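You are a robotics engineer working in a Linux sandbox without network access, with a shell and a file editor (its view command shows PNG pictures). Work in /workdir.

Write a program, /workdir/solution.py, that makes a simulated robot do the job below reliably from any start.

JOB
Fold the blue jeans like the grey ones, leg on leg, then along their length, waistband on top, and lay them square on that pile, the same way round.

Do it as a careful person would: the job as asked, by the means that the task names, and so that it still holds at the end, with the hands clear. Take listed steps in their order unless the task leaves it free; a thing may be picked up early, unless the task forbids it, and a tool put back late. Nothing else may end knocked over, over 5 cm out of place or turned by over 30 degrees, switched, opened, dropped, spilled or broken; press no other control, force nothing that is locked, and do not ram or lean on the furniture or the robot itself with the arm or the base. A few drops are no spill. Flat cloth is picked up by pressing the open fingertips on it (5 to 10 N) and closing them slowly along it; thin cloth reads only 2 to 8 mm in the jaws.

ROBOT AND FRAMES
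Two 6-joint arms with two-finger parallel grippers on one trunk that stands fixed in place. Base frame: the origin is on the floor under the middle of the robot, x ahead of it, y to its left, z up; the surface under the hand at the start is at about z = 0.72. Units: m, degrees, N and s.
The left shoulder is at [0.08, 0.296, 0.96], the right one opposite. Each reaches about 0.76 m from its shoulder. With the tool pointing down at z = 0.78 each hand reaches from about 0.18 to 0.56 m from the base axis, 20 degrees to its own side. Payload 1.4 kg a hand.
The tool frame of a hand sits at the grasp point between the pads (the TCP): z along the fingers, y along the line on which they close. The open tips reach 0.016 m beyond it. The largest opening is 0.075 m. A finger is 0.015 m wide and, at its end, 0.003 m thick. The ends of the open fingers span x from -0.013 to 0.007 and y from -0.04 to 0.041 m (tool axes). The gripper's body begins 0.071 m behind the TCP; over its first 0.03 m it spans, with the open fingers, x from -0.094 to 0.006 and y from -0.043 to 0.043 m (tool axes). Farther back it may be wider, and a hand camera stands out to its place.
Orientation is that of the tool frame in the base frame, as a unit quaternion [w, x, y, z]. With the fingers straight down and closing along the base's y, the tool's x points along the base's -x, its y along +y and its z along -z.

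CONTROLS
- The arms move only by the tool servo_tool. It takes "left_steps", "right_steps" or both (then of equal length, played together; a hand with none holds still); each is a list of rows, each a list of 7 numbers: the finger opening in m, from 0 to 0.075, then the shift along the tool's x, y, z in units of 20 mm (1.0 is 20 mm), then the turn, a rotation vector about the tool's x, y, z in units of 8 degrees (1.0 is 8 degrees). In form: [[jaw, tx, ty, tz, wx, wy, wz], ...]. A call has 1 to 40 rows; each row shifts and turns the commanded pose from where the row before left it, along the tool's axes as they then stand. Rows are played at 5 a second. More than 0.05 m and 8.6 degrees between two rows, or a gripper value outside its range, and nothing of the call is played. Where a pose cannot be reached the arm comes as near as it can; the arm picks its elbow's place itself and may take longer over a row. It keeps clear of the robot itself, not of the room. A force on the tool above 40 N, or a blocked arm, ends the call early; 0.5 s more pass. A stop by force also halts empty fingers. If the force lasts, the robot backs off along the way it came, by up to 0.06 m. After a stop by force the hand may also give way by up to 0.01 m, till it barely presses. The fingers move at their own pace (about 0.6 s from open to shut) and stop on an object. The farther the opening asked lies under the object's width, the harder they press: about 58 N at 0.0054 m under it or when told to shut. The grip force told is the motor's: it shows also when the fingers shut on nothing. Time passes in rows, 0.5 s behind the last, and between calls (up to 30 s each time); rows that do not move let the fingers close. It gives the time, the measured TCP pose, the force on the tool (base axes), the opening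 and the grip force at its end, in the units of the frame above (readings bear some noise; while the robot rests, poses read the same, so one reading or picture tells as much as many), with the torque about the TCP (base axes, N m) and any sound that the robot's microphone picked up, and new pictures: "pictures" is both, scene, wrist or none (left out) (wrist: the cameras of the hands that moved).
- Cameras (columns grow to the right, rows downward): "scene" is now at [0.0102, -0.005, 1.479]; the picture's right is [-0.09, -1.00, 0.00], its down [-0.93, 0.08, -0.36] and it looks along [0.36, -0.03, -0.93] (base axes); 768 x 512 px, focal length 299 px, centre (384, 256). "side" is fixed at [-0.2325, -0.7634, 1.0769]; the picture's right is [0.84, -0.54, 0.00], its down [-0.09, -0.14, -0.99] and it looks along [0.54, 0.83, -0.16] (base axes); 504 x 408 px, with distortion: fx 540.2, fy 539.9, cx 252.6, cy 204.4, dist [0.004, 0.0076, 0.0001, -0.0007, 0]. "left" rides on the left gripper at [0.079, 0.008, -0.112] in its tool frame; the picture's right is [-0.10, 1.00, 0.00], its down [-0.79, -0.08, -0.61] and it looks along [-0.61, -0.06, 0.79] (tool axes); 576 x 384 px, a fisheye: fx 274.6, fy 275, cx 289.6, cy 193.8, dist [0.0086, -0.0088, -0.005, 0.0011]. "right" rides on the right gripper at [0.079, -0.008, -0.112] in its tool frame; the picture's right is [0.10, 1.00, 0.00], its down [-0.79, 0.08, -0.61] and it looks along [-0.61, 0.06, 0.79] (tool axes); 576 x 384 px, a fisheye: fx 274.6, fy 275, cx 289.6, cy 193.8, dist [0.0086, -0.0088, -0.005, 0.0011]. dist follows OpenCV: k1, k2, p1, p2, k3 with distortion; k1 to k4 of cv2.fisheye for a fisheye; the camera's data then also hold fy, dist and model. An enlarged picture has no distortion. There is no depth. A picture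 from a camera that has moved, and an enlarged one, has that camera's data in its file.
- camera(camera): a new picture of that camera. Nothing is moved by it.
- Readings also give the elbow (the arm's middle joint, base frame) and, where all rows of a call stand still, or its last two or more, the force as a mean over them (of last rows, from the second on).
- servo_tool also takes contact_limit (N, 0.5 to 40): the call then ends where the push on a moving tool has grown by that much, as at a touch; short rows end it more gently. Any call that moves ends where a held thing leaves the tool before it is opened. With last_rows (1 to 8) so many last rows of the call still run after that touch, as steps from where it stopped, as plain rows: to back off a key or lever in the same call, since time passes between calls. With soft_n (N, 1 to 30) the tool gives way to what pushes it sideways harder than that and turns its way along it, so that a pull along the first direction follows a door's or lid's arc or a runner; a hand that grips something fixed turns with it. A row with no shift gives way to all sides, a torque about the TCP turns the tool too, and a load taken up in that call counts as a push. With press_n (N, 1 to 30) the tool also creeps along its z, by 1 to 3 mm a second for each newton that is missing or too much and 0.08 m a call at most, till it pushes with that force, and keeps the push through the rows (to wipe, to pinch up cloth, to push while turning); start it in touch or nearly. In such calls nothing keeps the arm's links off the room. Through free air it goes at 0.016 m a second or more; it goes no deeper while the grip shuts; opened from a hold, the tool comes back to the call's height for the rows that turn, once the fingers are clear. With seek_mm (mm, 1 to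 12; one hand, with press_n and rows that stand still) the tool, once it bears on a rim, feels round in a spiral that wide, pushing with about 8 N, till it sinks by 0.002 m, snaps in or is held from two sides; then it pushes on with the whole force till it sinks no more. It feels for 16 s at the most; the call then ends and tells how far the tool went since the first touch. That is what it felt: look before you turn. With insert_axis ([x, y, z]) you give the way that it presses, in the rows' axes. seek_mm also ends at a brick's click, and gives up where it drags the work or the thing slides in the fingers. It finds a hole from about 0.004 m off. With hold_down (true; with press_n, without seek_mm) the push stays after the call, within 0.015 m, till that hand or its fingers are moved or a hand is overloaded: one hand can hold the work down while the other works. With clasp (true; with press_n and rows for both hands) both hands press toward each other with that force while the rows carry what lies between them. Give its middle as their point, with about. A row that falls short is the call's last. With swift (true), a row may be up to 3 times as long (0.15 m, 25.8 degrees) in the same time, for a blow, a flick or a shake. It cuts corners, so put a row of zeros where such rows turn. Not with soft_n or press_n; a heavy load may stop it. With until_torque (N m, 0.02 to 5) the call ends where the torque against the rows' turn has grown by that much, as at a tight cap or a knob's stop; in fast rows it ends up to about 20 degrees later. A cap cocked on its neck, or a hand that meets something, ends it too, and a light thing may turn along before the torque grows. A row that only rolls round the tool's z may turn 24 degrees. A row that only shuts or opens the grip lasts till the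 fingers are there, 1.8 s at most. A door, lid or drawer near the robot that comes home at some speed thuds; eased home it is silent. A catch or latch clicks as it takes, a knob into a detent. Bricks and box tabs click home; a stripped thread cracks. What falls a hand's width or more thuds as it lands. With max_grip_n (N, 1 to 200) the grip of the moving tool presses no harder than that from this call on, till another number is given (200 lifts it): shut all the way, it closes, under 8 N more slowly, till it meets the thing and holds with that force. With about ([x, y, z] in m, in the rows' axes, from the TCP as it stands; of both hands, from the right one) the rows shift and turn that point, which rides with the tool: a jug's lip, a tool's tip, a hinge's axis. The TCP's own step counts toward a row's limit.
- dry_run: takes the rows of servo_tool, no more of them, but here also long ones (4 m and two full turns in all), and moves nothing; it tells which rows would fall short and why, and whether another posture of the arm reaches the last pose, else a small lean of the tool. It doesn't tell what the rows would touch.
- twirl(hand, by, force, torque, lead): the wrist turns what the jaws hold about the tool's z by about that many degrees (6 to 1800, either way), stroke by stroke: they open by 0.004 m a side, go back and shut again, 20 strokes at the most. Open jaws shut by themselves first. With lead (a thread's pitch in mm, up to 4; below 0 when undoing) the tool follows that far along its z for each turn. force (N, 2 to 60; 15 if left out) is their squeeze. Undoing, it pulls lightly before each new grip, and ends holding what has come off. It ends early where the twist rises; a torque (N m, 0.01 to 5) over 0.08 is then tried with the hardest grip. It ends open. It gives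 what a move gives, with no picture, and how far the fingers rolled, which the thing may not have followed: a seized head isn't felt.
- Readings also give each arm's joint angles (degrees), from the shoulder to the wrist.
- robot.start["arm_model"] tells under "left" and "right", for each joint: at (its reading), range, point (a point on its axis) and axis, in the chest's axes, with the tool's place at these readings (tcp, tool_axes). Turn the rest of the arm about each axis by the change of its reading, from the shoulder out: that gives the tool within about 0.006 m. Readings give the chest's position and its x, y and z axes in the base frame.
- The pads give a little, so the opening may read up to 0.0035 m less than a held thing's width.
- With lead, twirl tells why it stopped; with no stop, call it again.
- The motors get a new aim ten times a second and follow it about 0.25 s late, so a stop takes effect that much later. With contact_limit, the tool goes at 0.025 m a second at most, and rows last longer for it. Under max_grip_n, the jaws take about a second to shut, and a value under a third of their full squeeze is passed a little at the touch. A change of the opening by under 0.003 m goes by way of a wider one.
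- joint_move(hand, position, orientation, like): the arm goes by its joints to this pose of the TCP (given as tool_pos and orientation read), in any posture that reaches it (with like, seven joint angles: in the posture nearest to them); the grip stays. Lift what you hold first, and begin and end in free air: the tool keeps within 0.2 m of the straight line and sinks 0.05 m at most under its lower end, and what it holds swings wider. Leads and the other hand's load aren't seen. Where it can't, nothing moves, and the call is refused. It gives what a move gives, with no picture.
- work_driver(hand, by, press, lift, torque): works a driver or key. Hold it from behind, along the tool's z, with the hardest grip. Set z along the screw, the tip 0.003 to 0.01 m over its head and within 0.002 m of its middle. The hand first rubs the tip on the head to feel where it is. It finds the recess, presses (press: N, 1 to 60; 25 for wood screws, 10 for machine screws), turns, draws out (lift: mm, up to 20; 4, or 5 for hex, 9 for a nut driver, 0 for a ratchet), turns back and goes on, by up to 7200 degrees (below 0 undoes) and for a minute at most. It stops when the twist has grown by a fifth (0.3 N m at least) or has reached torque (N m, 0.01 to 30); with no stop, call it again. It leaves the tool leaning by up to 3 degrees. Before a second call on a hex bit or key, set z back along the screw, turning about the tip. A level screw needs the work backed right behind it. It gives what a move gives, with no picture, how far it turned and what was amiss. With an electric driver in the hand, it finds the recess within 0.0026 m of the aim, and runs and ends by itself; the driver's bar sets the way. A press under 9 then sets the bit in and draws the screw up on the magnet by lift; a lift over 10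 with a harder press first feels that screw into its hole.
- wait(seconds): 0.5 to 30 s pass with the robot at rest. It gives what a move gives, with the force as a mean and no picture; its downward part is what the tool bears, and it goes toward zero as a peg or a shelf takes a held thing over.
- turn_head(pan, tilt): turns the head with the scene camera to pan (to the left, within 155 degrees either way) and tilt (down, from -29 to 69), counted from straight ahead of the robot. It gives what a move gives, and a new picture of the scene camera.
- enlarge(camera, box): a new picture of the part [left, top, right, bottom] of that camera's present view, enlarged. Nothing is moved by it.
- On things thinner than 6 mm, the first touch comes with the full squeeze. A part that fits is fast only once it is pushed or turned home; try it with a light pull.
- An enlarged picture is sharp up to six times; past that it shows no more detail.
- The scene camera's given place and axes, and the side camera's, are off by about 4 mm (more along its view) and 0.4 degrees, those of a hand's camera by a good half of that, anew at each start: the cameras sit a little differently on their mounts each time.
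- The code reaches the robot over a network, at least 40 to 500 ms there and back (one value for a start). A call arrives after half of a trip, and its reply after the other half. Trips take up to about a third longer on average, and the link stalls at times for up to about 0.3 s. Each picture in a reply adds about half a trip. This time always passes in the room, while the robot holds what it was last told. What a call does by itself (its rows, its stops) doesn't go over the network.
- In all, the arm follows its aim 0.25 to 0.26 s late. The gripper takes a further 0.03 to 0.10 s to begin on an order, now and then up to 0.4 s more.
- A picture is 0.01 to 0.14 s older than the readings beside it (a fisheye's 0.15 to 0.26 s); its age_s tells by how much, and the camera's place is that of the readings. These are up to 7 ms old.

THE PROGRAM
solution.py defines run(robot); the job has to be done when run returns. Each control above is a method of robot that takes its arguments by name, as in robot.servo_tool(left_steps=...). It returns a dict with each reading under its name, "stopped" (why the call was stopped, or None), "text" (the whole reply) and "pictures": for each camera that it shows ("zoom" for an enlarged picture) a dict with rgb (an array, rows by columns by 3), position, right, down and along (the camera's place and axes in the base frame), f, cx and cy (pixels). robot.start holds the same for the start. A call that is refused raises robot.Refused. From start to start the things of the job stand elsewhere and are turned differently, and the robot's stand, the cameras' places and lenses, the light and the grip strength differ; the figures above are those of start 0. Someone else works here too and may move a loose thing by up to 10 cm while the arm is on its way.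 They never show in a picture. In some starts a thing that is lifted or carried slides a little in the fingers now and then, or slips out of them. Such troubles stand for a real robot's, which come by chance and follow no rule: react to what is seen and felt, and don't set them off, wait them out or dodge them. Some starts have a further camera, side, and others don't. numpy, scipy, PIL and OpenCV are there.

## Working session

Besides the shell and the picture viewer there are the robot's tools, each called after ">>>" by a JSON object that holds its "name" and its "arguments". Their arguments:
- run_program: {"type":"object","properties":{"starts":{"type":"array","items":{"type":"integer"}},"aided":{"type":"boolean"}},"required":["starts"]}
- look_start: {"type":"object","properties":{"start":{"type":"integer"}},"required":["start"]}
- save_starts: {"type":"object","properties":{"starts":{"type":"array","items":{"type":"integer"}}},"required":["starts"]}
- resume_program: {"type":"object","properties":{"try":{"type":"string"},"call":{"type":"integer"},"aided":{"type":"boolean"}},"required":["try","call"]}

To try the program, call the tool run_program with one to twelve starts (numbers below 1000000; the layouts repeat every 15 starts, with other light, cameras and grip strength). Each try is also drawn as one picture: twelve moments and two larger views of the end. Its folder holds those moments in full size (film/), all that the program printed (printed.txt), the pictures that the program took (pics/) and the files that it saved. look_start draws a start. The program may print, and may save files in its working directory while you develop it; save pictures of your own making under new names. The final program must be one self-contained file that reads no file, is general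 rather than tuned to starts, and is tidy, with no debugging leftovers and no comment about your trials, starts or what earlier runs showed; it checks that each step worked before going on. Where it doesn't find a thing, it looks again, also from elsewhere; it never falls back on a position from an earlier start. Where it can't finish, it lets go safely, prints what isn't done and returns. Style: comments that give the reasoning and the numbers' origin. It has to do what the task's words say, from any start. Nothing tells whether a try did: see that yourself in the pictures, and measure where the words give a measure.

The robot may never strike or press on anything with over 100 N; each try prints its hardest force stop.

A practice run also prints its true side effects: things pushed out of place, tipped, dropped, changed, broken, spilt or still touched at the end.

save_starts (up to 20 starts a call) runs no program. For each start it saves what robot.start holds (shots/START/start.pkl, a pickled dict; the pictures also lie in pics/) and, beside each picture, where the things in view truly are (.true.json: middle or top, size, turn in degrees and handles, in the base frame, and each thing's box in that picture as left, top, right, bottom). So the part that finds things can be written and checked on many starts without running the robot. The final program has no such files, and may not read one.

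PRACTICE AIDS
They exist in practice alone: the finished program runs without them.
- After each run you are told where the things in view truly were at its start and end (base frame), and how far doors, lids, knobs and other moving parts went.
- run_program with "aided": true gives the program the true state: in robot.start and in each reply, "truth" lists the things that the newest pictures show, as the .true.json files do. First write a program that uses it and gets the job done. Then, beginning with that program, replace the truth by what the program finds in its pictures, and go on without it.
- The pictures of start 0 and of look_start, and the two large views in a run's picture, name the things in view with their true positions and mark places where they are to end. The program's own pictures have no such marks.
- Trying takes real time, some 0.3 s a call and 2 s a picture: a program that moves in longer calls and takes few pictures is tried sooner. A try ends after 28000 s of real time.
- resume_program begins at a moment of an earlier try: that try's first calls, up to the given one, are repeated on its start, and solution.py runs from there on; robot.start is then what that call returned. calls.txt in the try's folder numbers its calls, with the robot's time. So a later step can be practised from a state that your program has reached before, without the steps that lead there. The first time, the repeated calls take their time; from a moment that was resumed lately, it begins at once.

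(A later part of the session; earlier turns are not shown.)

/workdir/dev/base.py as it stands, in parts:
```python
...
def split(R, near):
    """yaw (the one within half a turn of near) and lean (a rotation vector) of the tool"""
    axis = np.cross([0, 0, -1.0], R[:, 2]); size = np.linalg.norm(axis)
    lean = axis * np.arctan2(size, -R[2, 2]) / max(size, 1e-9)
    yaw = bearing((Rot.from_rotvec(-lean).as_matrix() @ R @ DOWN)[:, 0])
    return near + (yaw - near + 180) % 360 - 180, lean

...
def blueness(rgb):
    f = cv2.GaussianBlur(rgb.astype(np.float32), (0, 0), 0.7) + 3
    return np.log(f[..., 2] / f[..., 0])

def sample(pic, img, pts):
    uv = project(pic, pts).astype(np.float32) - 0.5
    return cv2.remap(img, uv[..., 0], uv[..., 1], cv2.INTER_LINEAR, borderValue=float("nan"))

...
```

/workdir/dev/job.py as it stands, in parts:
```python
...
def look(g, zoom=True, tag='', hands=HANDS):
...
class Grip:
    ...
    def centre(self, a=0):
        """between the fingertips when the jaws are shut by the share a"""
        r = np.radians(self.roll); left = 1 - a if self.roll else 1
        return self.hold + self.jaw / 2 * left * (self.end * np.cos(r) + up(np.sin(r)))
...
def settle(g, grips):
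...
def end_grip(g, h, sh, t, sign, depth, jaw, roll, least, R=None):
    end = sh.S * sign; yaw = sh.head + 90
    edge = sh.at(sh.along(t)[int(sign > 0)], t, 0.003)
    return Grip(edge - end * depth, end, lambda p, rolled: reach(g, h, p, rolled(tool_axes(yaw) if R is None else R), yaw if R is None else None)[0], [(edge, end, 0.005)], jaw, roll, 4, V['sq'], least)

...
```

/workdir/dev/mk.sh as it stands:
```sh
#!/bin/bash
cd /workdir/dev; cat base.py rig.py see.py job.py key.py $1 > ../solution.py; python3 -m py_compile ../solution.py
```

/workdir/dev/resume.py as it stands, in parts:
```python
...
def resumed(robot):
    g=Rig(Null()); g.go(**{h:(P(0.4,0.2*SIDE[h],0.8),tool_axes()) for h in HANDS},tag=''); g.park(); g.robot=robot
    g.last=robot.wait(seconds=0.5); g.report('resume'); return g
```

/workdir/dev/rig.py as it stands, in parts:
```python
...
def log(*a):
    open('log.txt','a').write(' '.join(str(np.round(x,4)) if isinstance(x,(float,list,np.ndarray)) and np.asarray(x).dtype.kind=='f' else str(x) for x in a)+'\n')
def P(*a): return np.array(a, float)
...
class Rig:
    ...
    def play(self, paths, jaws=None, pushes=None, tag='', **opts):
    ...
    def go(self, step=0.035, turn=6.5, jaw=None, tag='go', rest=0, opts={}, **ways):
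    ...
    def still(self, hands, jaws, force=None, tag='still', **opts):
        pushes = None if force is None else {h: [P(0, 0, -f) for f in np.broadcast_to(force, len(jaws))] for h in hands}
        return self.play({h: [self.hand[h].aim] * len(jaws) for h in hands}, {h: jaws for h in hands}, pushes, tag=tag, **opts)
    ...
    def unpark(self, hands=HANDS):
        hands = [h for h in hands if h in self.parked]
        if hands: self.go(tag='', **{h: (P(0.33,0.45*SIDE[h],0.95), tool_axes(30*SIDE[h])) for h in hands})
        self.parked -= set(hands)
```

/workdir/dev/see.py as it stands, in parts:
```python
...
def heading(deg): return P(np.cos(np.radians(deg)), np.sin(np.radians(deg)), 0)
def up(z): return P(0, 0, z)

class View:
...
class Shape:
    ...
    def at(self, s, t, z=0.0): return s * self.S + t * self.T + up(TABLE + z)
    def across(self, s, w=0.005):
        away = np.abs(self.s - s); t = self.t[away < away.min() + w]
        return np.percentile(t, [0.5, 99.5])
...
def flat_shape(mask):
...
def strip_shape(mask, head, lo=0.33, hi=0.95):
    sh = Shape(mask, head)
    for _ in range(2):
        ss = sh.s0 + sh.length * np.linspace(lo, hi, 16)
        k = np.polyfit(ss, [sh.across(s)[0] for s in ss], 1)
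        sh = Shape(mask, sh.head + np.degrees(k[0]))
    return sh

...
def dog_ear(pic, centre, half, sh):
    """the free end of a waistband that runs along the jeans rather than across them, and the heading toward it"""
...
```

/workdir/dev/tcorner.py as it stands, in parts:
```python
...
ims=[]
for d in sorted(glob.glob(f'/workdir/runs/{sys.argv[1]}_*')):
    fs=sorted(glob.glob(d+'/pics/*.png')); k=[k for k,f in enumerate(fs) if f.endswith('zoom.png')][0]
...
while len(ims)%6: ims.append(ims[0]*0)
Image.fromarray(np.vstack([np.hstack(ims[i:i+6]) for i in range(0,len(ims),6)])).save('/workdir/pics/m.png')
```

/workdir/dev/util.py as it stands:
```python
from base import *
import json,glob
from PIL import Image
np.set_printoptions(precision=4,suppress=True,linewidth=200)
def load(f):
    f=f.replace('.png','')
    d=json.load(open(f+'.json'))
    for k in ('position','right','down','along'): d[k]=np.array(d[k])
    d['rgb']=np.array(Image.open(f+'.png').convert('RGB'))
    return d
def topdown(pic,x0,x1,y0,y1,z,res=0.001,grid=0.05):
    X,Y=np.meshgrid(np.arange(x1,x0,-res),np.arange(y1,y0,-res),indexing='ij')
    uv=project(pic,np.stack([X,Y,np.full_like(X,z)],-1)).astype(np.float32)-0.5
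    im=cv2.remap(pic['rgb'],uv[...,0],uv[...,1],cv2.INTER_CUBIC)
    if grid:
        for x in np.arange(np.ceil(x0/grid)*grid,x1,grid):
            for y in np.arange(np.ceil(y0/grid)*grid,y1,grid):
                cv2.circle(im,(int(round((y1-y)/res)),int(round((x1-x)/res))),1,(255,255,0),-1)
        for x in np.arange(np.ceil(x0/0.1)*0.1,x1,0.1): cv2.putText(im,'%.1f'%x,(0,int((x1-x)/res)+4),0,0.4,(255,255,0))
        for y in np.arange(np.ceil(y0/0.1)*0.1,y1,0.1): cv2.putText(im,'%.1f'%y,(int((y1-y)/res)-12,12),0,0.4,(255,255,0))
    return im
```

```bash
cd /workdir/dev; sed -n '/V.update(K/,/ms=8)/p' exp26.py > vdef.txt; cat resume.py > exp27.py; cat >> exp27.py <<E
def run(robot):
    import warnings; warnings.simplefilter('ignore')
    g=resumed(robot)
$(cat vdef.txt)
    v=look(g,False); sh=strip_shape(v.blue,-95); t=sh.across(sh.s0+0.025).mean()
    for dt,depth,roll,sq in ((0,0.044,13,2.5),(0,0.044,28,2.5),(0.03,0.05,20,0.5)):
        log('variant',dt,depth,roll,sq)
        q=end_grip(g,'left',sh,t+dt,-1,depth,0.07,roll,0.004); q.squeeze=sq
        g.unpark(['left']); settle(g,{'left':q})
        for part in ([.09,.18,.27,.36],[.44,.52],[.6,.68],[.76,.84],[.92,1,1,1]):
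            u=np.array(part)
            r=g.play({'left':[(q.centre(a)+q.shift+up(0.0003*(k%2)),q.last) for k,a in enumerate(u)]},{'left':list(q.jaw*(1-u))},{'left':[up(-q.squeeze)]*len(u)},pictures='wrist',tag='part')
            log('   grip',r['left_grip_force'],r['left_ft_torque'])
        g.hand['left'].jaw=0; p=g.hand['left'].aim[0]
        g.go(left=(p+up(0.02),q.last),step=0.008,rest=1,opts=dict(pictures='wrist'))
        g.still(['left'],[0.02,0.04],tag='')
E
./mk.sh exp27.py
```

```text
(no output)
```

>>> {"name": "resume_program", "arguments": {"try": "032_start183", "call": 39, "aided": true}}

```text
start 183: the program ran to its end; ended at 140 s after 32 calls; force stops 0; side effects: jeans blue is still touched; picture: runs/033_start183/film.png
truly, at the start (base frame, m): blue jeans middle [0.487, 0.023, 0.724]; folded grey jeans middle [0.408, -0.523, 0.76], turned -92.0 degrees; folded grey jeans middle [0.416, -0.522, 0.733], turned -95.0 degrees
truly, at the end (base frame, m): blue jeans middle [0.381, 0.025, 0.728]; folded grey jeans middle [0.408, -0.523, 0.76], turned -92.0 degrees; folded grey jeans middle [0.416, -0.522, 0.733], turned -95.0 degrees
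```

```bash
cd /workdir/dev; d=$(ls -d ../runs/033*); echo $d; cut -c1-150 $d/log.txt; ls $d/pics/*.png | xargs -n1 basename | tr '\n' ' '
```

```text
../runs/033_start183
resume t=88.4 L [0.1   0.577 0.969] err [ 0. -3. -1.] [-1.  0.  0.] F [-0.5 -5.8 -3.1] w 0.0499 
resume t=88.4 R [ 0.098 -0.579  0.968] err [-2.  1. -2.] [1. 0. 0.] F [-0.6  3.6 -2.1] w 0.0504 
TRUE  [0.382 0.028 0.728] [[0.415, 0.384, 0.728], [0.249, -0.314, 0.728], [0.4, -0.316, 0.722], [0.522, 0.364, 0.737]] 0.768
variant 0 0.044 13 2.5
  settle l [0.015] F [2.8 1.1 8. ] tq 0.18 trim 0.0 err [-7.  1. -7.] lean 13
  settle l [0.0035] F [-0.3 -0.7  8.2] tq 0.16 trim 0.0 err [-11.   3.  -7.] lean 13
part   t=100.9 L [0.449 0.37  0.723] err [-6. 12. -5.] [2. 0. 0.] F [7.  4.6 3.2] w 0.0455 
   grip 0.9 [ 0.02  0.03 -0.05]
part   t=102.2 L [0.449 0.363 0.722] err [-6. 11. -5.] [2. 0. 0.] F [6.9 6.2 2.2] w 0.0336 
   grip 0.4 [-0.02  0.02 -0.03]
part   t=103.5 L [0.448 0.355 0.722] err [-6.  9. -4.] [1. 0. 0.] F [7.  4.  2.7] w 0.0212 
   grip 4.0 [-0.03  0.04 -0.07]
   TEXT ['stopped in row 2 (left hand): the held thing left the tool; the commanded pose is now the measured one']
part   t=105.0 L [0.448 0.352 0.725] err [0. 0. 0.] [0. 0. 0.] F [0.8 1.5 2.1] w 0.0112 stopped in row 2 (left hand): the held thing left the tool; th
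   grip 3.7 [-0.08 -0.09  0.  ]
part   t=106.7 L [0.45  0.344 0.724] err [-2.  8.  1.] [1. 0. 0.] F [-0.4  2.6  4.6] w 0.0055 
   grip 39.6 [ 0.01  0.07 -0.06]
go     t=108.4 L [0.449 0.34  0.738] err [-3.  5. -5.] [1. 1. 0.] F [-1.5  0.1 -2.9] w 0.0055 
variant 0 0.044 28 2.5
  settle l [-0.004] F [-3.  -2.3  6. ] tq 0.13 trim 0.0 err [-2.  3. -6.] lean 28
part   t=115.4 L [0.454 0.354 0.729] err [ 0. 10. -5.] [ 1. -0.  0.] F [6.6 6.6 0. ] w 0.0448 
   grip 0.1 [ 0.03  0.04 -0.03]
part   t=116.7 L [0.455 0.345 0.727] err [ 2.  6. -5.] [ 1. -0. -0.] F [5.7 4.2 0.2] w 0.034 
   grip 0.7 [ 0.04  0.05 -0.06]
part   t=118.1 L [0.453 0.343 0.724] err [ 1. 10. -5.] [ 1. -1.  0.] F [7.7 6.2 0. ] w 0.0222 
   grip 0.9 [ 0.    0.02 -0.03]
part   t=119.4 L [0.452 0.339 0.723] err [ 0. 10. -3.] [ 1. -0.  0.] F [8.2 5.2 1.1] w 0.0113 
   grip 5.0 [ 0.02  0.06 -0.03]
part   t=121.0 L [0.45  0.333 0.727] err [-1.  9.  3.] [ 1. -0.  1.] F [6.7 5.1 3. ] w 0.0071 
   grip 13.7 [ 0.04  0.05 -0.04]
go     t=122.8 L [0.443 0.328 0.735] err [-8.  4. -8.] [1. 2. 0.] F [ 0.   2.  -2.8] w 0.0068 
variant 0.03 0.05 20 0.5
  settle l [-0.0045] F [-1.8 -0.4  6.3] tq 0.12 trim 0.0 err [-1.  1. -6.] lean 20
part   t=129.6 L [0.485 0.346 0.727] err [ 2.  7. -4.] [ 1. -0.  1.] F [9.5 4.6 0.5] w 0.0453 
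   grip 0.8 [-0.03  0.04 -0.04]
part   t=131.3 L [0.484 0.339 0.726] err [ 2.  5. -3.] [ 1. -1.  0.] F [ 3.   1.5 -1.3] w 0.0333 
   grip 1.1 [ 0.03  0.03 -0.07]
part   t=132.8 L [0.485 0.334 0.725] err [ 4.  5. -2.] [ 1. -1. -0.] F [6.1 2.6 0.1] w 0.0256 
   grip 0.3 [-0.02  0.04 -0.06]
part   t=134.7 L [0.484 0.33  0.725] err [ 3.  7. -0.] [ 1. -1.  1.] F [5.3 3.  0.2] w 0.0113 
   grip 3.8 [ 0.06 -0.04 -0.03]
part   t=136.4 L [0.484 0.326 0.729] err [3. 8. 5.] [ 1. -1.  1.] F [8.5 5.  1.3] w 0.0063 
   grip 10.3 [ 0.    0.09 -0.1 ]
go     t=138.1 L [0.479 0.322 0.736] err [-2.  4. -7.] [0. 0. 0.] F [ 0.1  2.3 -2.1] w 0.0062 
053_zoom.png 055_scene.png 058_left.png 061_left.png 062_left.png 064_left.png 065_left.png 066_left.png 067_left.png 069_left.png 072_left.png 074_left.png 075_left.png 076_left.png 077_left.png 078_left.png 080_left.png 083_left.png 085_left.png 086_left.png 087_left.png 088_left.png 089_left.png 091_left.png 
```

```bash
cd /workdir/dev; cat > steps.py <<'E'
# steps.py dir hand cols [skip]: all wrist pictures of a try, cropped
from util import *
import sys
fs=sorted(glob.glob(f'/workdir/runs/{sys.argv[1]}*/pics/*{sys.argv[2]}.png'))[int(sys.argv[4]) if len(sys.argv)>4 else 0:]; n=int(sys.argv[3]); ims=[]
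for f in fs:
    a=np.array(Image.open(f).convert('RGB'))[100:270,195:385]; a=np.clip(a*1.5,0,255).astype(np.uint8)
    a=cv2.resize(a,(1380//n,1380//n*170//190),interpolation=cv2.INTER_CUBIC); cv2.putText(a,f.split('/')[-1][:3],(4,20),0,0.6,(255,255,255),2); ims.append(a)
while len(ims)%n: ims.append(ims[0]*0)
Image.fromarray(np.vstack([np.hstack(ims[i:i+n]) for i in range(0,len(ims),n)])).save('/workdir/pics/m.png')
E
python3 steps.py 033 left 7 1
```

```text
(no output)
```

View /workdir/pics/m.png

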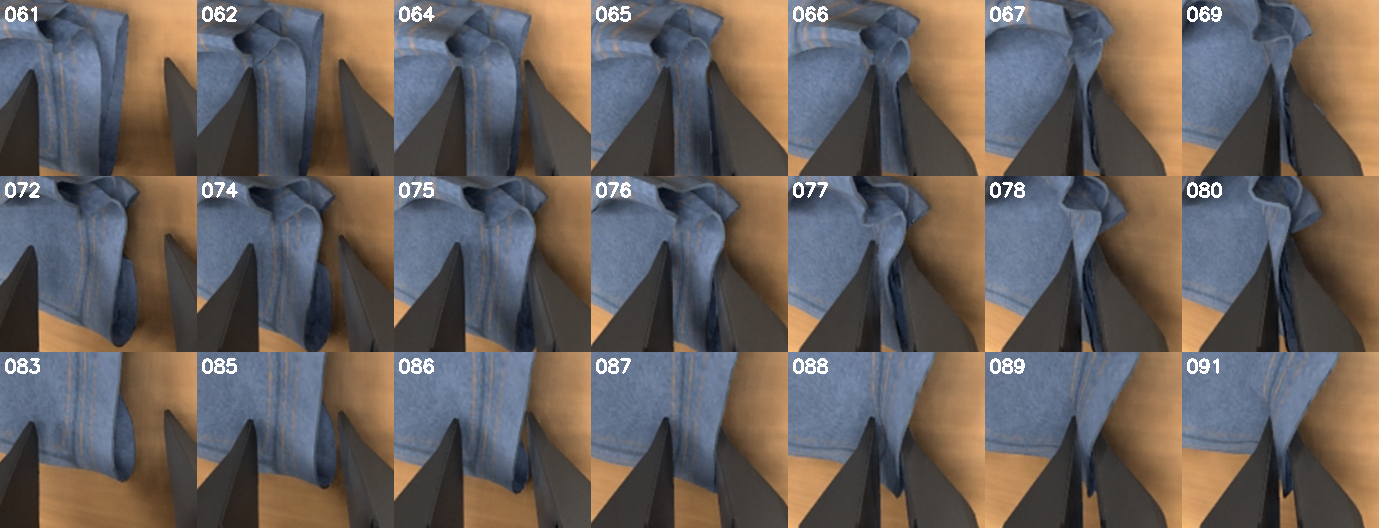

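```bash
cd /workdir/dev; for s in 187 188 194 189 185 180 186 182 191; do echo == $s; sed -n '/^legs/,/^adv/p' ../runs/032_start$s/log.txt | grep -E "settle l|  w |off|down.* L|adv.* L" | cut -c1-150; done; cat wp.py; python3 wp.py 032 187:left 188:left 194:left 189:left 180:left 182:left
```

```text
== 187
  settle l [0.009] F [-1.  -0.5  9.1] tq 0.19 trim 0.0 err [-3. -2. -2.] lean 28
  settle l [0.006] F [ 0.1 -1.3  7.9] tq 0.09 trim -1.1 err [-7. -3. -3.] lean 27
  settle l [-0.0005] F [-3.4 -0.3  7.7] tq 0.07 trim -1.7 err [-6. -3. -3.] lean 29
  w ['left', 'right'] [0.     0.0087] [6.9 9.8] [0.     0.0072] [40.  22.3]
  settle l [0.0035] F [-0.8 -0.7  8.3] tq 0.21 trim -2.1 err [-5.  0. -3.] lean 30
  w ['left'] [0.0021] [6.8] [0.0021] [52.3]
  settle l [0.016] F [-7.8  3.4 11.1] tq 0.15 trim -3.3 err [-5.  0. -3.] lean 30
  w ['left'] [0.0052] [9.] [0.0051] [8.5]
  off [ 0.0063  0.0039 -0.    ] [ 0.0113 -0.0062 -0.    ]
down   t=51.7 L [0.305 0.117 0.739] err [ 4.  2. -1.] [ 1. -1.  1.] F [-4.1  2.   2.2] w 0.005 
adv    t=55.1 L [0.289 0.117 0.743] err [ 5. -6.  3.] [-2. -1.  0.] F [ 5.8 -1.6 -2.9] w 0.005 
== 188
  settle l [0.0085] F [-8.2  0.5 11. ] tq 0.19 trim 0.0 err [ 8. -3. 17.] lean 46
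  settle l [-0.004] F [-10.1  -0.1  11.2] tq 0.14 trim -1.1 err [ 7. -3. 17.] lean 46
  w ['left', 'right'] [0.0001 0.0044] [8.8 6.4] [0.0001 0.0044] [41.2 11.2]
  settle l [0.0235] F [-4.3  0.5 12.1] tq 0.21 trim -2.0 err [ 7.  0. 15.] lean 46
  w ['left'] [0.0034] [9.1] [0.0035] [33.9]
  off [0.0132 0.0014 0.    ] [ 0.019   0.0011 -0.    ]
down   t=53.6 L [0.429 0.229 0.746] err [ 3. -3.  6.] [-1. -1. -0.] F [-0.3 -0.9  7.3] w 0.0035 
adv    t=57.5 L [0.417 0.233 0.752] err [ 9. -7. 12.] [-1. -3. -1.] F [ 3.4 -1.8 -3.5] w 0.0032 
== 194
  settle l [0.008] F [-4.8  2.9  7.4] tq 0.01 trim 0.0 err [-4. -2. -2.] lean 44
  settle l [-0.003] F [-3.5  0.6  8.3] tq -0.03 trim -0.1 err [-1. -0. -2.] lean 44
  w ['left', 'right'] [0.002  0.0045] [6.4 8.2] [0.002  0.0045] [53.9 10.1]
  settle l [-0.0045] F [-4.6  2.3  9.1] tq 0.00 trim 0.1 err [-1.  3. -2.] lean 44
  settle l [0.] F [-1.4  0.8  9.1] tq 0.02 trim 0.1 err [-2.  3. -2.] lean 44
  w ['left'] [0.0058] [7.9] [0.0055] [7.7]
  off [ 0.0009  0.0042 -0.    ] [ 0.0122  0.004  -0.    ]
down   t=49.3 L [0.338 0.076 0.741] err [3. 1. 1.] [ 0. -1.  1.] F [-3.5  1.5  2.1] w 0.0055 
adv    t=53.2 L [0.323 0.073 0.746] err [  6. -11.   6.] [-3. -1. -0.] F [ 4.1 -3.5 -3.1] w 0.0053 
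== 189
  settle l [0.0105] F [-1.5  0.2  8.9] tq 0.13 trim 0.0 err [-2. -2.  1.] lean 34
  settle l [0.0005] F [-3.3  1.   9.1] tq 0.14 trim -0.8 err [-3. -1.  0.] lean 36
  w ['left', 'right'] [0.0001 0.0034] [7.4 9.3] [0.0001 0.0034] [40.6 53.1]
  settle l [0.004] F [-3.9  1.7 10.3] tq 0.16 trim -1.7 err [-3.  2. -0.] lean 36
  w ['left'] [0.0054] [8.7] [0.0049] [7.9]
  off [ 0.0055  0.0043 -0.    ] [ 0.0265 -0.0053  0.    ]
down   t=41.4 L [0.341 0.146 0.74 ] err [ 7.  0. -0.] [ 0. -1.  1.] F [-3.7  0.5  2.7] w 0.0049 
adv    t=45.1 L [0.322 0.152 0.742] err [ 5. -3.  2.] [-1. -1.  0.] F [ 4.9 -0.7 -3.1] w 0.0049 
== 185
  settle l [0.0105] F [ 1.7 -1.9 11.7] tq -0.17 trim 0.0 err [-1. -4.  9.] lean 30
  settle l [0.004] F [-4.8  1.8 12.7] tq -0.13 trim 1.0 err [-2. -6.  9.] lean 32
  settle l [-0.0045] F [-1.9  0.7 12. ] tq -0.07 trim 1.8 err [-0. -2. 10.] lean 32
  settle l [-0.003] F [-9.2  4.4 12.2] tq -0.11 trim 2.2 err [ 0. -1. 10.] lean 32
  w ['left', 'right'] [0.004  0.0037] [9.2 9.5] [0.004  0.0037] [50.7 50.7]
  off [0.0049 0.0007 0.    ] [ 0.0174  0.0104 -0.    ]
down   t=34.6 L [0.309 0.097 0.744] err [10.  1.  4.] [ 0. -2.  1.] F [-2.5  1.5  3.7] w 0.0035 
adv    t=37.9 L [0.291 0.096 0.745] err [10. -9.  5.] [-2. -2.  0.] F [ 5.4 -2.  -1.8] w 0.0032 
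== 180
  settle l [0.026] F [ 4.1 -1.5 10.5] tq 0.20 trim 0.0 err [-3. -4.  1.] lean 20
  settle l [0.0025] F [ 1.9 -1.2 10.5] tq -0.10 trim -1.2 err [-3. -3.  2.] lean 24
  w ['left', 'right'] [0.005  0.0057] [8.  8.7] [0.0045 0.0056] [11.6 11.7]
  off [0.0193 0.0033 0.    ] [ 0.0198 -0.0158 -0.    ]
down   t=27.8 L [0.313 0.182 0.738] err [ 4.  2. -2.] [ 1. -1.  0.] F [-3.6  0.3  1.3] w 0.0047 
adv    t=31.2 L [0.297 0.178 0.742] err [  5. -10.   2.] [-3. -1. -0.] F [ 3.4 -1.6 -2.5] w 0.0045 
== 186
  settle l [0.001] F [-3.3  2.3  9.7] tq -0.18 trim 0.0 err [-3. -3.  2.] lean 34
  w ['left', 'right'] [0.0056 0.0025] [ 6.  10.5] [0.0035 0.0025] [53.3 56.2]
  w ['right'] [0.0054] [11.6] [0.0049] [8.8]
  off [-0.0023 -0.0024  0.    ] [0.0171 0.0092 0.    ]
down   t=44.8 L [0.337 0.143 0.739] err [ 7.  1. -1.] [ 1. -1.  1.] F [-2.8  1.8  2.7] w 0.0029 
adv    t=48.4 L [0.32  0.144 0.744] err [ 7. -7.  4.] [-1. -2.  0.] F [ 4.4 -1.8 -2.4] w 0.0029 
== 182
  settle l [-0.016] F [-6.6  3.6  8.2] tq 0.12 trim 0.0 err [ 4. -6.  9.] lean 49
  settle l [0.0005] F [ 3.2 -4.3  8.9] tq 0.21 trim -0.7 err [ 4. -4.  8.] lean 48
  w ['left', 'right'] [0.0076 0.0079] [ 7.4 10.7] [0.0079 0.0035] [16.4 57.7]
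  off [-0.0074 -0.0073  0.    ] [0.0093 0.002  0.    ]
down   t=29.9 L [ 0.332 -0.01   0.741] err [3. 1. 1.] [ 0. -1.  1.] F [-3.3  2.7  1.8] w 0.0017 
adv    t=33.2 L [ 0.318 -0.006  0.742] err [ 6. -4.  2.] [-1. -1.  1.] F [ 5.  -4.4 -2.9] w 0.0017 
== 191
  settle l [-0.0095] F [-7.4  1.2  7.8] tq -0.12 trim 0.0 err [-1. -3. -0.] lean 44
  settle l [-0.0015] F [-9.4  1.5 10.5] tq 0.03 trim 0.7 err [-2. -3. -1.] lean 42
  w ['left', 'right'] [0.0063 0.0035] [7.8 7.8] [0.003  0.0035] [55.5 55.8]
  off [-0.0111 -0.0051 -0.    ] [-0.0034 -0.0131 -0.    ]
down   t=28.5 L [0.375 0.187 0.74 ] err [4. 4. 0.] [ 0. -1.  1.] F [-3.6  0.8  2.4] w 0.0026 
adv    t=31.8 L [0.358 0.187 0.744] err [ 4. -5.  4.] [-1. -1. -0.] F [ 4.5 -1.4 -3. ] w 0.0027 
# wp.py run start:hand .. : the pleat pictures of that hand, before the first zoom
from util import *
import sys
rows=[]; n=7
for a in sys.argv[2:]:
    s,h=a.split(':')
    fs=sorted(glob.glob(f'/workdir/runs/{sys.argv[1]}_start{s}/pics/*.png')); z=[i for i,f in enumerate(fs) if f.endswith('zoom.png')][0]
    ims=[np.array(Image.open(f).convert('RGB'))[80:240,175:400] for f in fs[4:z] if f.endswith(h+'.png')][1:n+1]
    ims=[np.ascontiguousarray(a) for a in ims]; cv2.putText(ims[0],a,(4,20),0,0.6,(255,255,255),2)
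    rows.append(np.hstack(ims+[ims[0]*0]*(n-len(ims))))
Image.fromarray(np.vstack(rows)).save('/workdir/pics/m.png')
```

View /workdir/pics/m.png

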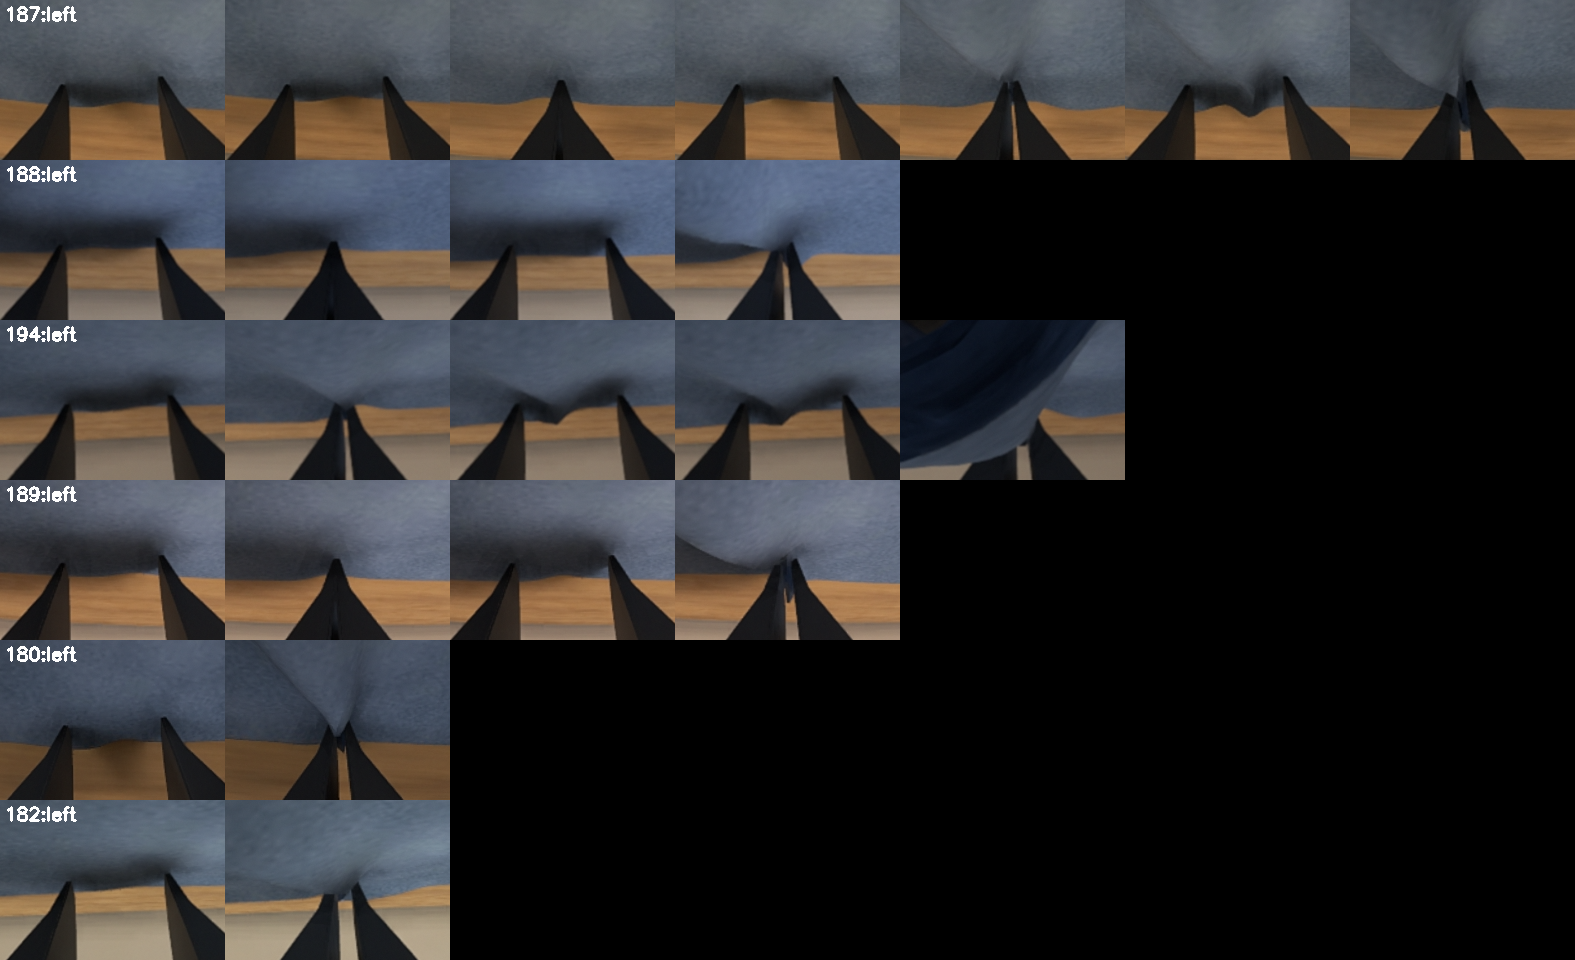

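```bash
cd /workdir/dev; cat util.py; cat > tfold.py <<'E'
# tfold.py run : near-edge shift and fold line against the flat centre line after fold 1
from util import *
import sys,re
exec(open('rig.py').read().replace("open('log.txt','a').write","(lambda *a:0)")); exec(open('see.py').read())
for d in sorted(glob.glob(f'/workdir/runs/{sys.argv[1]}_*')):
    fs=sorted(glob.glob(d+'/pics/*.png')); sc=[f for f in fs if f.endswith('scene.png')]; z=[i for i,f in enumerate(fs) if f.endswith('zoom.png')]
    if not z: continue
    a=flat_shape(View(load(sc[2])).blue); b=Shape(View(load(fs[z[0]-1])).blue,a.head)
    ss=a.s0+np.array([0.03,0.1,0.17,0.3,0.5,0.68])
    L=open(d+'/log.txt').read(); w=re.findall(r'down .* L .* w (\S+)',L)
    print(d[-3:],'near',np.round([(b.across(s)[0]-a.across(s)[0])*1000 for s in ss]),'far',np.round([(b.across(s)[1]-a.mid)*1000 for s in ss]),'w',w[:1])
E
python3 tfold.py 032; python3 tfold.py 031
```

```text
from base import *
import json,glob
from PIL import Image
np.set_printoptions(precision=4,suppress=True,linewidth=200)
def load(f):
    f=f.replace('.png','')
    d=json.load(open(f+'.json'))
    for k in ('position','right','down','along'): d[k]=np.array(d[k])
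    d['rgb']=np.array(Image.open(f+'.png').convert('RGB'))
    return d
def topdown(pic,x0,x1,y0,y1,z,res=0.001,grid=0.05):
    X,Y=np.meshgrid(np.arange(x1,x0,-res),np.arange(y1,y0,-res),indexing='ij')
    uv=project(pic,np.stack([X,Y,np.full_like(X,z)],-1)).astype(np.float32)-0.5
    im=cv2.remap(pic['rgb'],uv[...,0],uv[...,1],cv2.INTER_CUBIC)
    if grid:
        for x in np.arange(np.ceil(x0/grid)*grid,x1,grid):
            for y in np.arange(np.ceil(y0/grid)*grid,y1,grid):
                cv2.circle(im,(int(round((y1-y)/res)),int(round((x1-x)/res))),1,(255,255,0),-1)
        for x in np.arange(np.ceil(x0/0.1)*0.1,x1,0.1): cv2.putText(im,'%.1f'%x,(0,int((x1-x)/res)+4),0,0.4,(255,255,0))
        for y in np.arange(np.ceil(y0/0.1)*0.1,y1,0.1): cv2.putText(im,'%.1f'%y,(int((y1-y)/res)-12,12),0,0.4,(255,255,0))
    return im
180 near [ 20.  15.   9.   2. -10.  -8.] far [ 32.  27.   3. -32. -56. -82.] w ['0.0047']
182 near [ 17.  10.   6.  -2. -12. -20.] far [  7.  23.   6.  -4. -51. -86.] w ['0.0017']
183 near [ 38.  32.  23.  10.  -8. -18.] far [ 53.  42.   8. -21. -53. -70.] w ['0.0038']
184 near [27. 20. 14.  6. -4. -7.] far [ 39.  33.  28. -27. -57. -84.] w ['0.0048']
185 near [16. 12.  8.  2. -8. -8.] far [ 36.  26.  -6. -31. -64. -85.] w ['0.0035']
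186 near [ 20.  11.   8.  -0.  -8. -13.] far [ 25.  17.  -6. -31. -68. -87.] w ['0.0029']
187 near [ 46.  32.  23.   8. -10. -12.] far [ 17.  16.   9. -23. -69. -91.] w ['0.005']
188 near [36. 28. 23. 14. -0. -8.] far [ 33.  25.   6. -21. -63. -90.] w ['0.0035']
189 near [ 37.  26.  20.   6.  -9. -20.] far [ 28.  22.  24. -23. -64. -81.] w ['0.0049']
190 near [18. 12.  8.  1. -8. -8.] far [ 37.  25.  -7. -34. -64. -88.] w ['0.0031']
191 near [21. 14.  9.  2. -6. -8.] far [ 21.  23. -13. -32. -69. -91.] w ['0.0026']
194 near [ 37.  26.  18.   4. -10. -20.] far [ 26.  16.  18. -29. -70. -94.] w ['0.0055']
149 near [49. 38. 34. 22.  4. -8.] far [152. 198. 211. 213. 198. 198.] w []
150 near [ 21.  14.   9.   2.  -8. -10.] far [ 36.  24.  -3. -32. -61. -82.] w ['0.0037']
152 near [24. 14.  9.  2. -2. -2.] far [128. 175. 189. 203. 201. 207.] w []
153 near [ 41.  30.  26.  16.  -2. -14.] far [ 77.  71.  39.   5. -31. -69.] w ['0.0036']
156 near [ 24.  18.  12.   2. -10. -22.] far [ 31.  27.  -3. -29. -68. -81.] w ['0.0038']
157 near [ 72.  56.  41.  20.  -6. -10.] far [ 46.  36.  30. -11. -42. -72.] w ['0.0021']
158 near [112.  92.  77.  51.  12. -21.] far [116. 134.  96.  52. -25. -88.] w ['0.0036']
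159 near [ 36.  28.  19.   7. -12. -28.] far [ 43.  35.  10. -25. -65. -93.] w ['0.0034']
161 near [ 66.  56.  48.  32.   6. -10.] far [171. 210. 221. 224. 196. 196.] w []
167 near [34. 22. 15.  4. -2. -2.] far [136. 177. 190. 204. 197. 206.] w []
173 near [ 72.  62.  53.  38.   6. -16.] far [ 50.  49.  37.   4. -45. -86.] w ['0.0064']
176 near [ 34.  24.  17.   4.  -8. -14.] far [ 62.  54.  21. -23. -56. -82.] w ['0.0037']
```

```bash
cd /workdir/dev; cat > tear2.py <<'E'
from util import *
import sys,re
exec(open('rig.py').read().replace("open('log.txt','a').write","(lambda *a:0)")); exec(open('see.py').read())
def corner(pic, centre, head, half):
    a = np.arange(-half, half, 0.001); u, v = heading(head), heading(head + 90)
    pts = centre + a[:, None, None] * u + a[None, :, None] * v
    b = sample(pic, blueness(pic["rgb"]), pts)
    wood, blue = (b < -0.3).astype(np.float32), (b > -0.3).astype(np.float32)
    def share(m, u0, u1, v0, v1):
        k = np.zeros((61, 61), np.float32); k[30 + u0:30 + u1, 30 + v0:30 + v1] = 1
        return cv2.filter2D(m, -1, k / k.sum(), borderType=cv2.BORDER_CONSTANT)
    score = share(blue, -30, 0, -8, 0) + share(wood, -30, 0, 0, 6) + share(wood, 0, 10, -14, 6)
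    i, j = np.unravel_index(np.argmax(score), score.shape)
    return float(score.max()), head, pts[i, j]
for d in sorted(sum([glob.glob(f'/workdir/runs/{r}_*') for r in sys.argv[1:]],[])):
    fs=sorted(glob.glob(d+'/pics/*.png')); z=[i for i,f in enumerate(fs) if f.endswith('zoom.png')]
    L=open(d+'/log.txt').read(); n=L.count('\nstrip'); out=[]
    for k in z[:n]:
        sh=strip_shape(View(load(fs[k-1])).blue,-95); pic=load(fs[k])
        c=sh.at(sh.s0+0.14,sh.across(sh.s0+0.14)[1],0.018)
        sc,h,p=max((corner(pic,c,sh.head+a,0.1) for a in range(-15,50,5)),key=lambda x:x[0])
        e=dog_ear(pic, sh.at(sh.s0 + 0.12, sh.across(sh.s0 + 0.15).mean(), 0.018), 0.18, sh)
        out.append('%.2f h%3d s%.3f | %s'%(sc,h-sh.head,p@sh.S-sh.s0,'--' if e is None else '%2d'%(e[1]-sh.head)))
    print(d[-12:],'    '.join(out))
E
python3 tear2.py 030 031 032 2>&1 | grep -v Warn
```

```text
030_start135 
030_start136 
030_start137 
030_start138 
030_start139 
030_start140 
030_start141 
030_start142 
030_start143 
030_start144 
030_start145 
030_start146 
031_start149 
031_start150 
031_start152 
031_start153 
031_start156 
031_start157 
031_start158 
031_start159 
031_start161 
031_start167 
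031_start173 
031_start176 
032_start180 2.91 h 10 s0.139 | 15    2.53 h 15 s0.182 | --
032_start182 2.94 h 30 s0.105 | --
032_start183 2.96 h 10 s0.123 | 13    2.47 h 20 s0.161 | --
032_start184 2.95 h  5 s0.163 | 10    2.51 h 20 s0.195 | --
032_start185 2.94 h 15 s0.130 | 15    2.49 h 20 s0.185 | --
032_start186 2.95 h 15 s0.147 | 13    2.50 h 20 s0.234 | --
032_start187 2.92 h  5 s0.182 |  5    2.61 h 45 s0.030 | --
032_start188 2.93 h 20 s0.138 | 19    2.52 h 20 s0.225 | --
032_start189 2.90 h 10 s0.171 | 13    2.53 h 25 s0.236 | --
032_start190 2.97 h 15 s0.135 | 16    2.47 h 20 s0.219 | --
032_start191 2.96 h 25 s0.114 | --
032_start194 2.92 h 15 s0.159 | 17    2.44 h 45 s0.024 | --
```

```bash
cd /workdir/dev; sed -i "s/n=L.count('\\\\nstrip');/n=L.count('\\\\nstrip') or 3;/" tear2.py; python3 tear2.py 030 031 2>&1 | grep -v Warn
```

```text
030_start135 2.90 h 10 s0.157 | 12    2.55 h-15 s0.141 | --
030_start136 2.92 h 15 s0.153 | 16    2.47 h 20 s0.188 | --
030_start137 2.95 h 15 s0.165 |  8    2.45 h 30 s0.215 | --
030_start138 2.95 h 20 s0.139 | 20    2.65 h-15 s0.099 | --
030_start139 2.90 h 10 s0.148 | 14    2.52 h-15 s0.129 | -3    2.55 h-15 s0.121 | -11
030_start140 2.96 h 10 s0.141 | 12    2.48 h 20 s0.198 | --
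030_start141 2.93 h 10 s0.138 | 12    2.64 h  5 s0.189 | --
030_start142 2.98 h 15 s0.171 | 17    2.66 h 15 s0.081 | --
030_start143 2.94 h 10 s0.155 |  8    2.50 h 20 s0.187 | --
030_start144 2.92 h 15 s0.156 | 18    2.48 h 20 s0.233 | --
030_start145 2.94 h  5 s0.142 |  9    2.67 h 25 s0.168 | --
030_start146 2.93 h  5 s0.186 | 13    2.53 h 25 s0.220 | --
031_start149 2.68 h 40 s0.206 | --
031_start150 2.95 h 10 s0.142 | 12    2.47 h 15 s0.219 | --
031_start152 2.70 h 40 s0.214 | --
031_start153 2.88 h  0 s0.124 |  5    2.57 h 15 s0.195 | --
031_start156 2.91 h 15 s0.120 | 19    2.51 h 15 s0.192 | --
031_start157 2.51 h 15 s0.217 |  6    2.58 h-10 s0.167 |  0
031_start158 2.89 h  0 s0.131 |  3    2.89 h  0 s0.128 |  4
031_start159 2.91 h 15 s0.144 | 12    2.49 h 20 s0.180 | --
031_start161 2.68 h 40 s0.211 | --
031_start167 2.63 h 45 s0.209 | --
031_start173 2.95 h 20 s0.123 | 24    2.60 h 25 s0.048 | --
031_start176 2.91 h  5 s0.131 | 11    2.64 h  0 s0.195 | --
```

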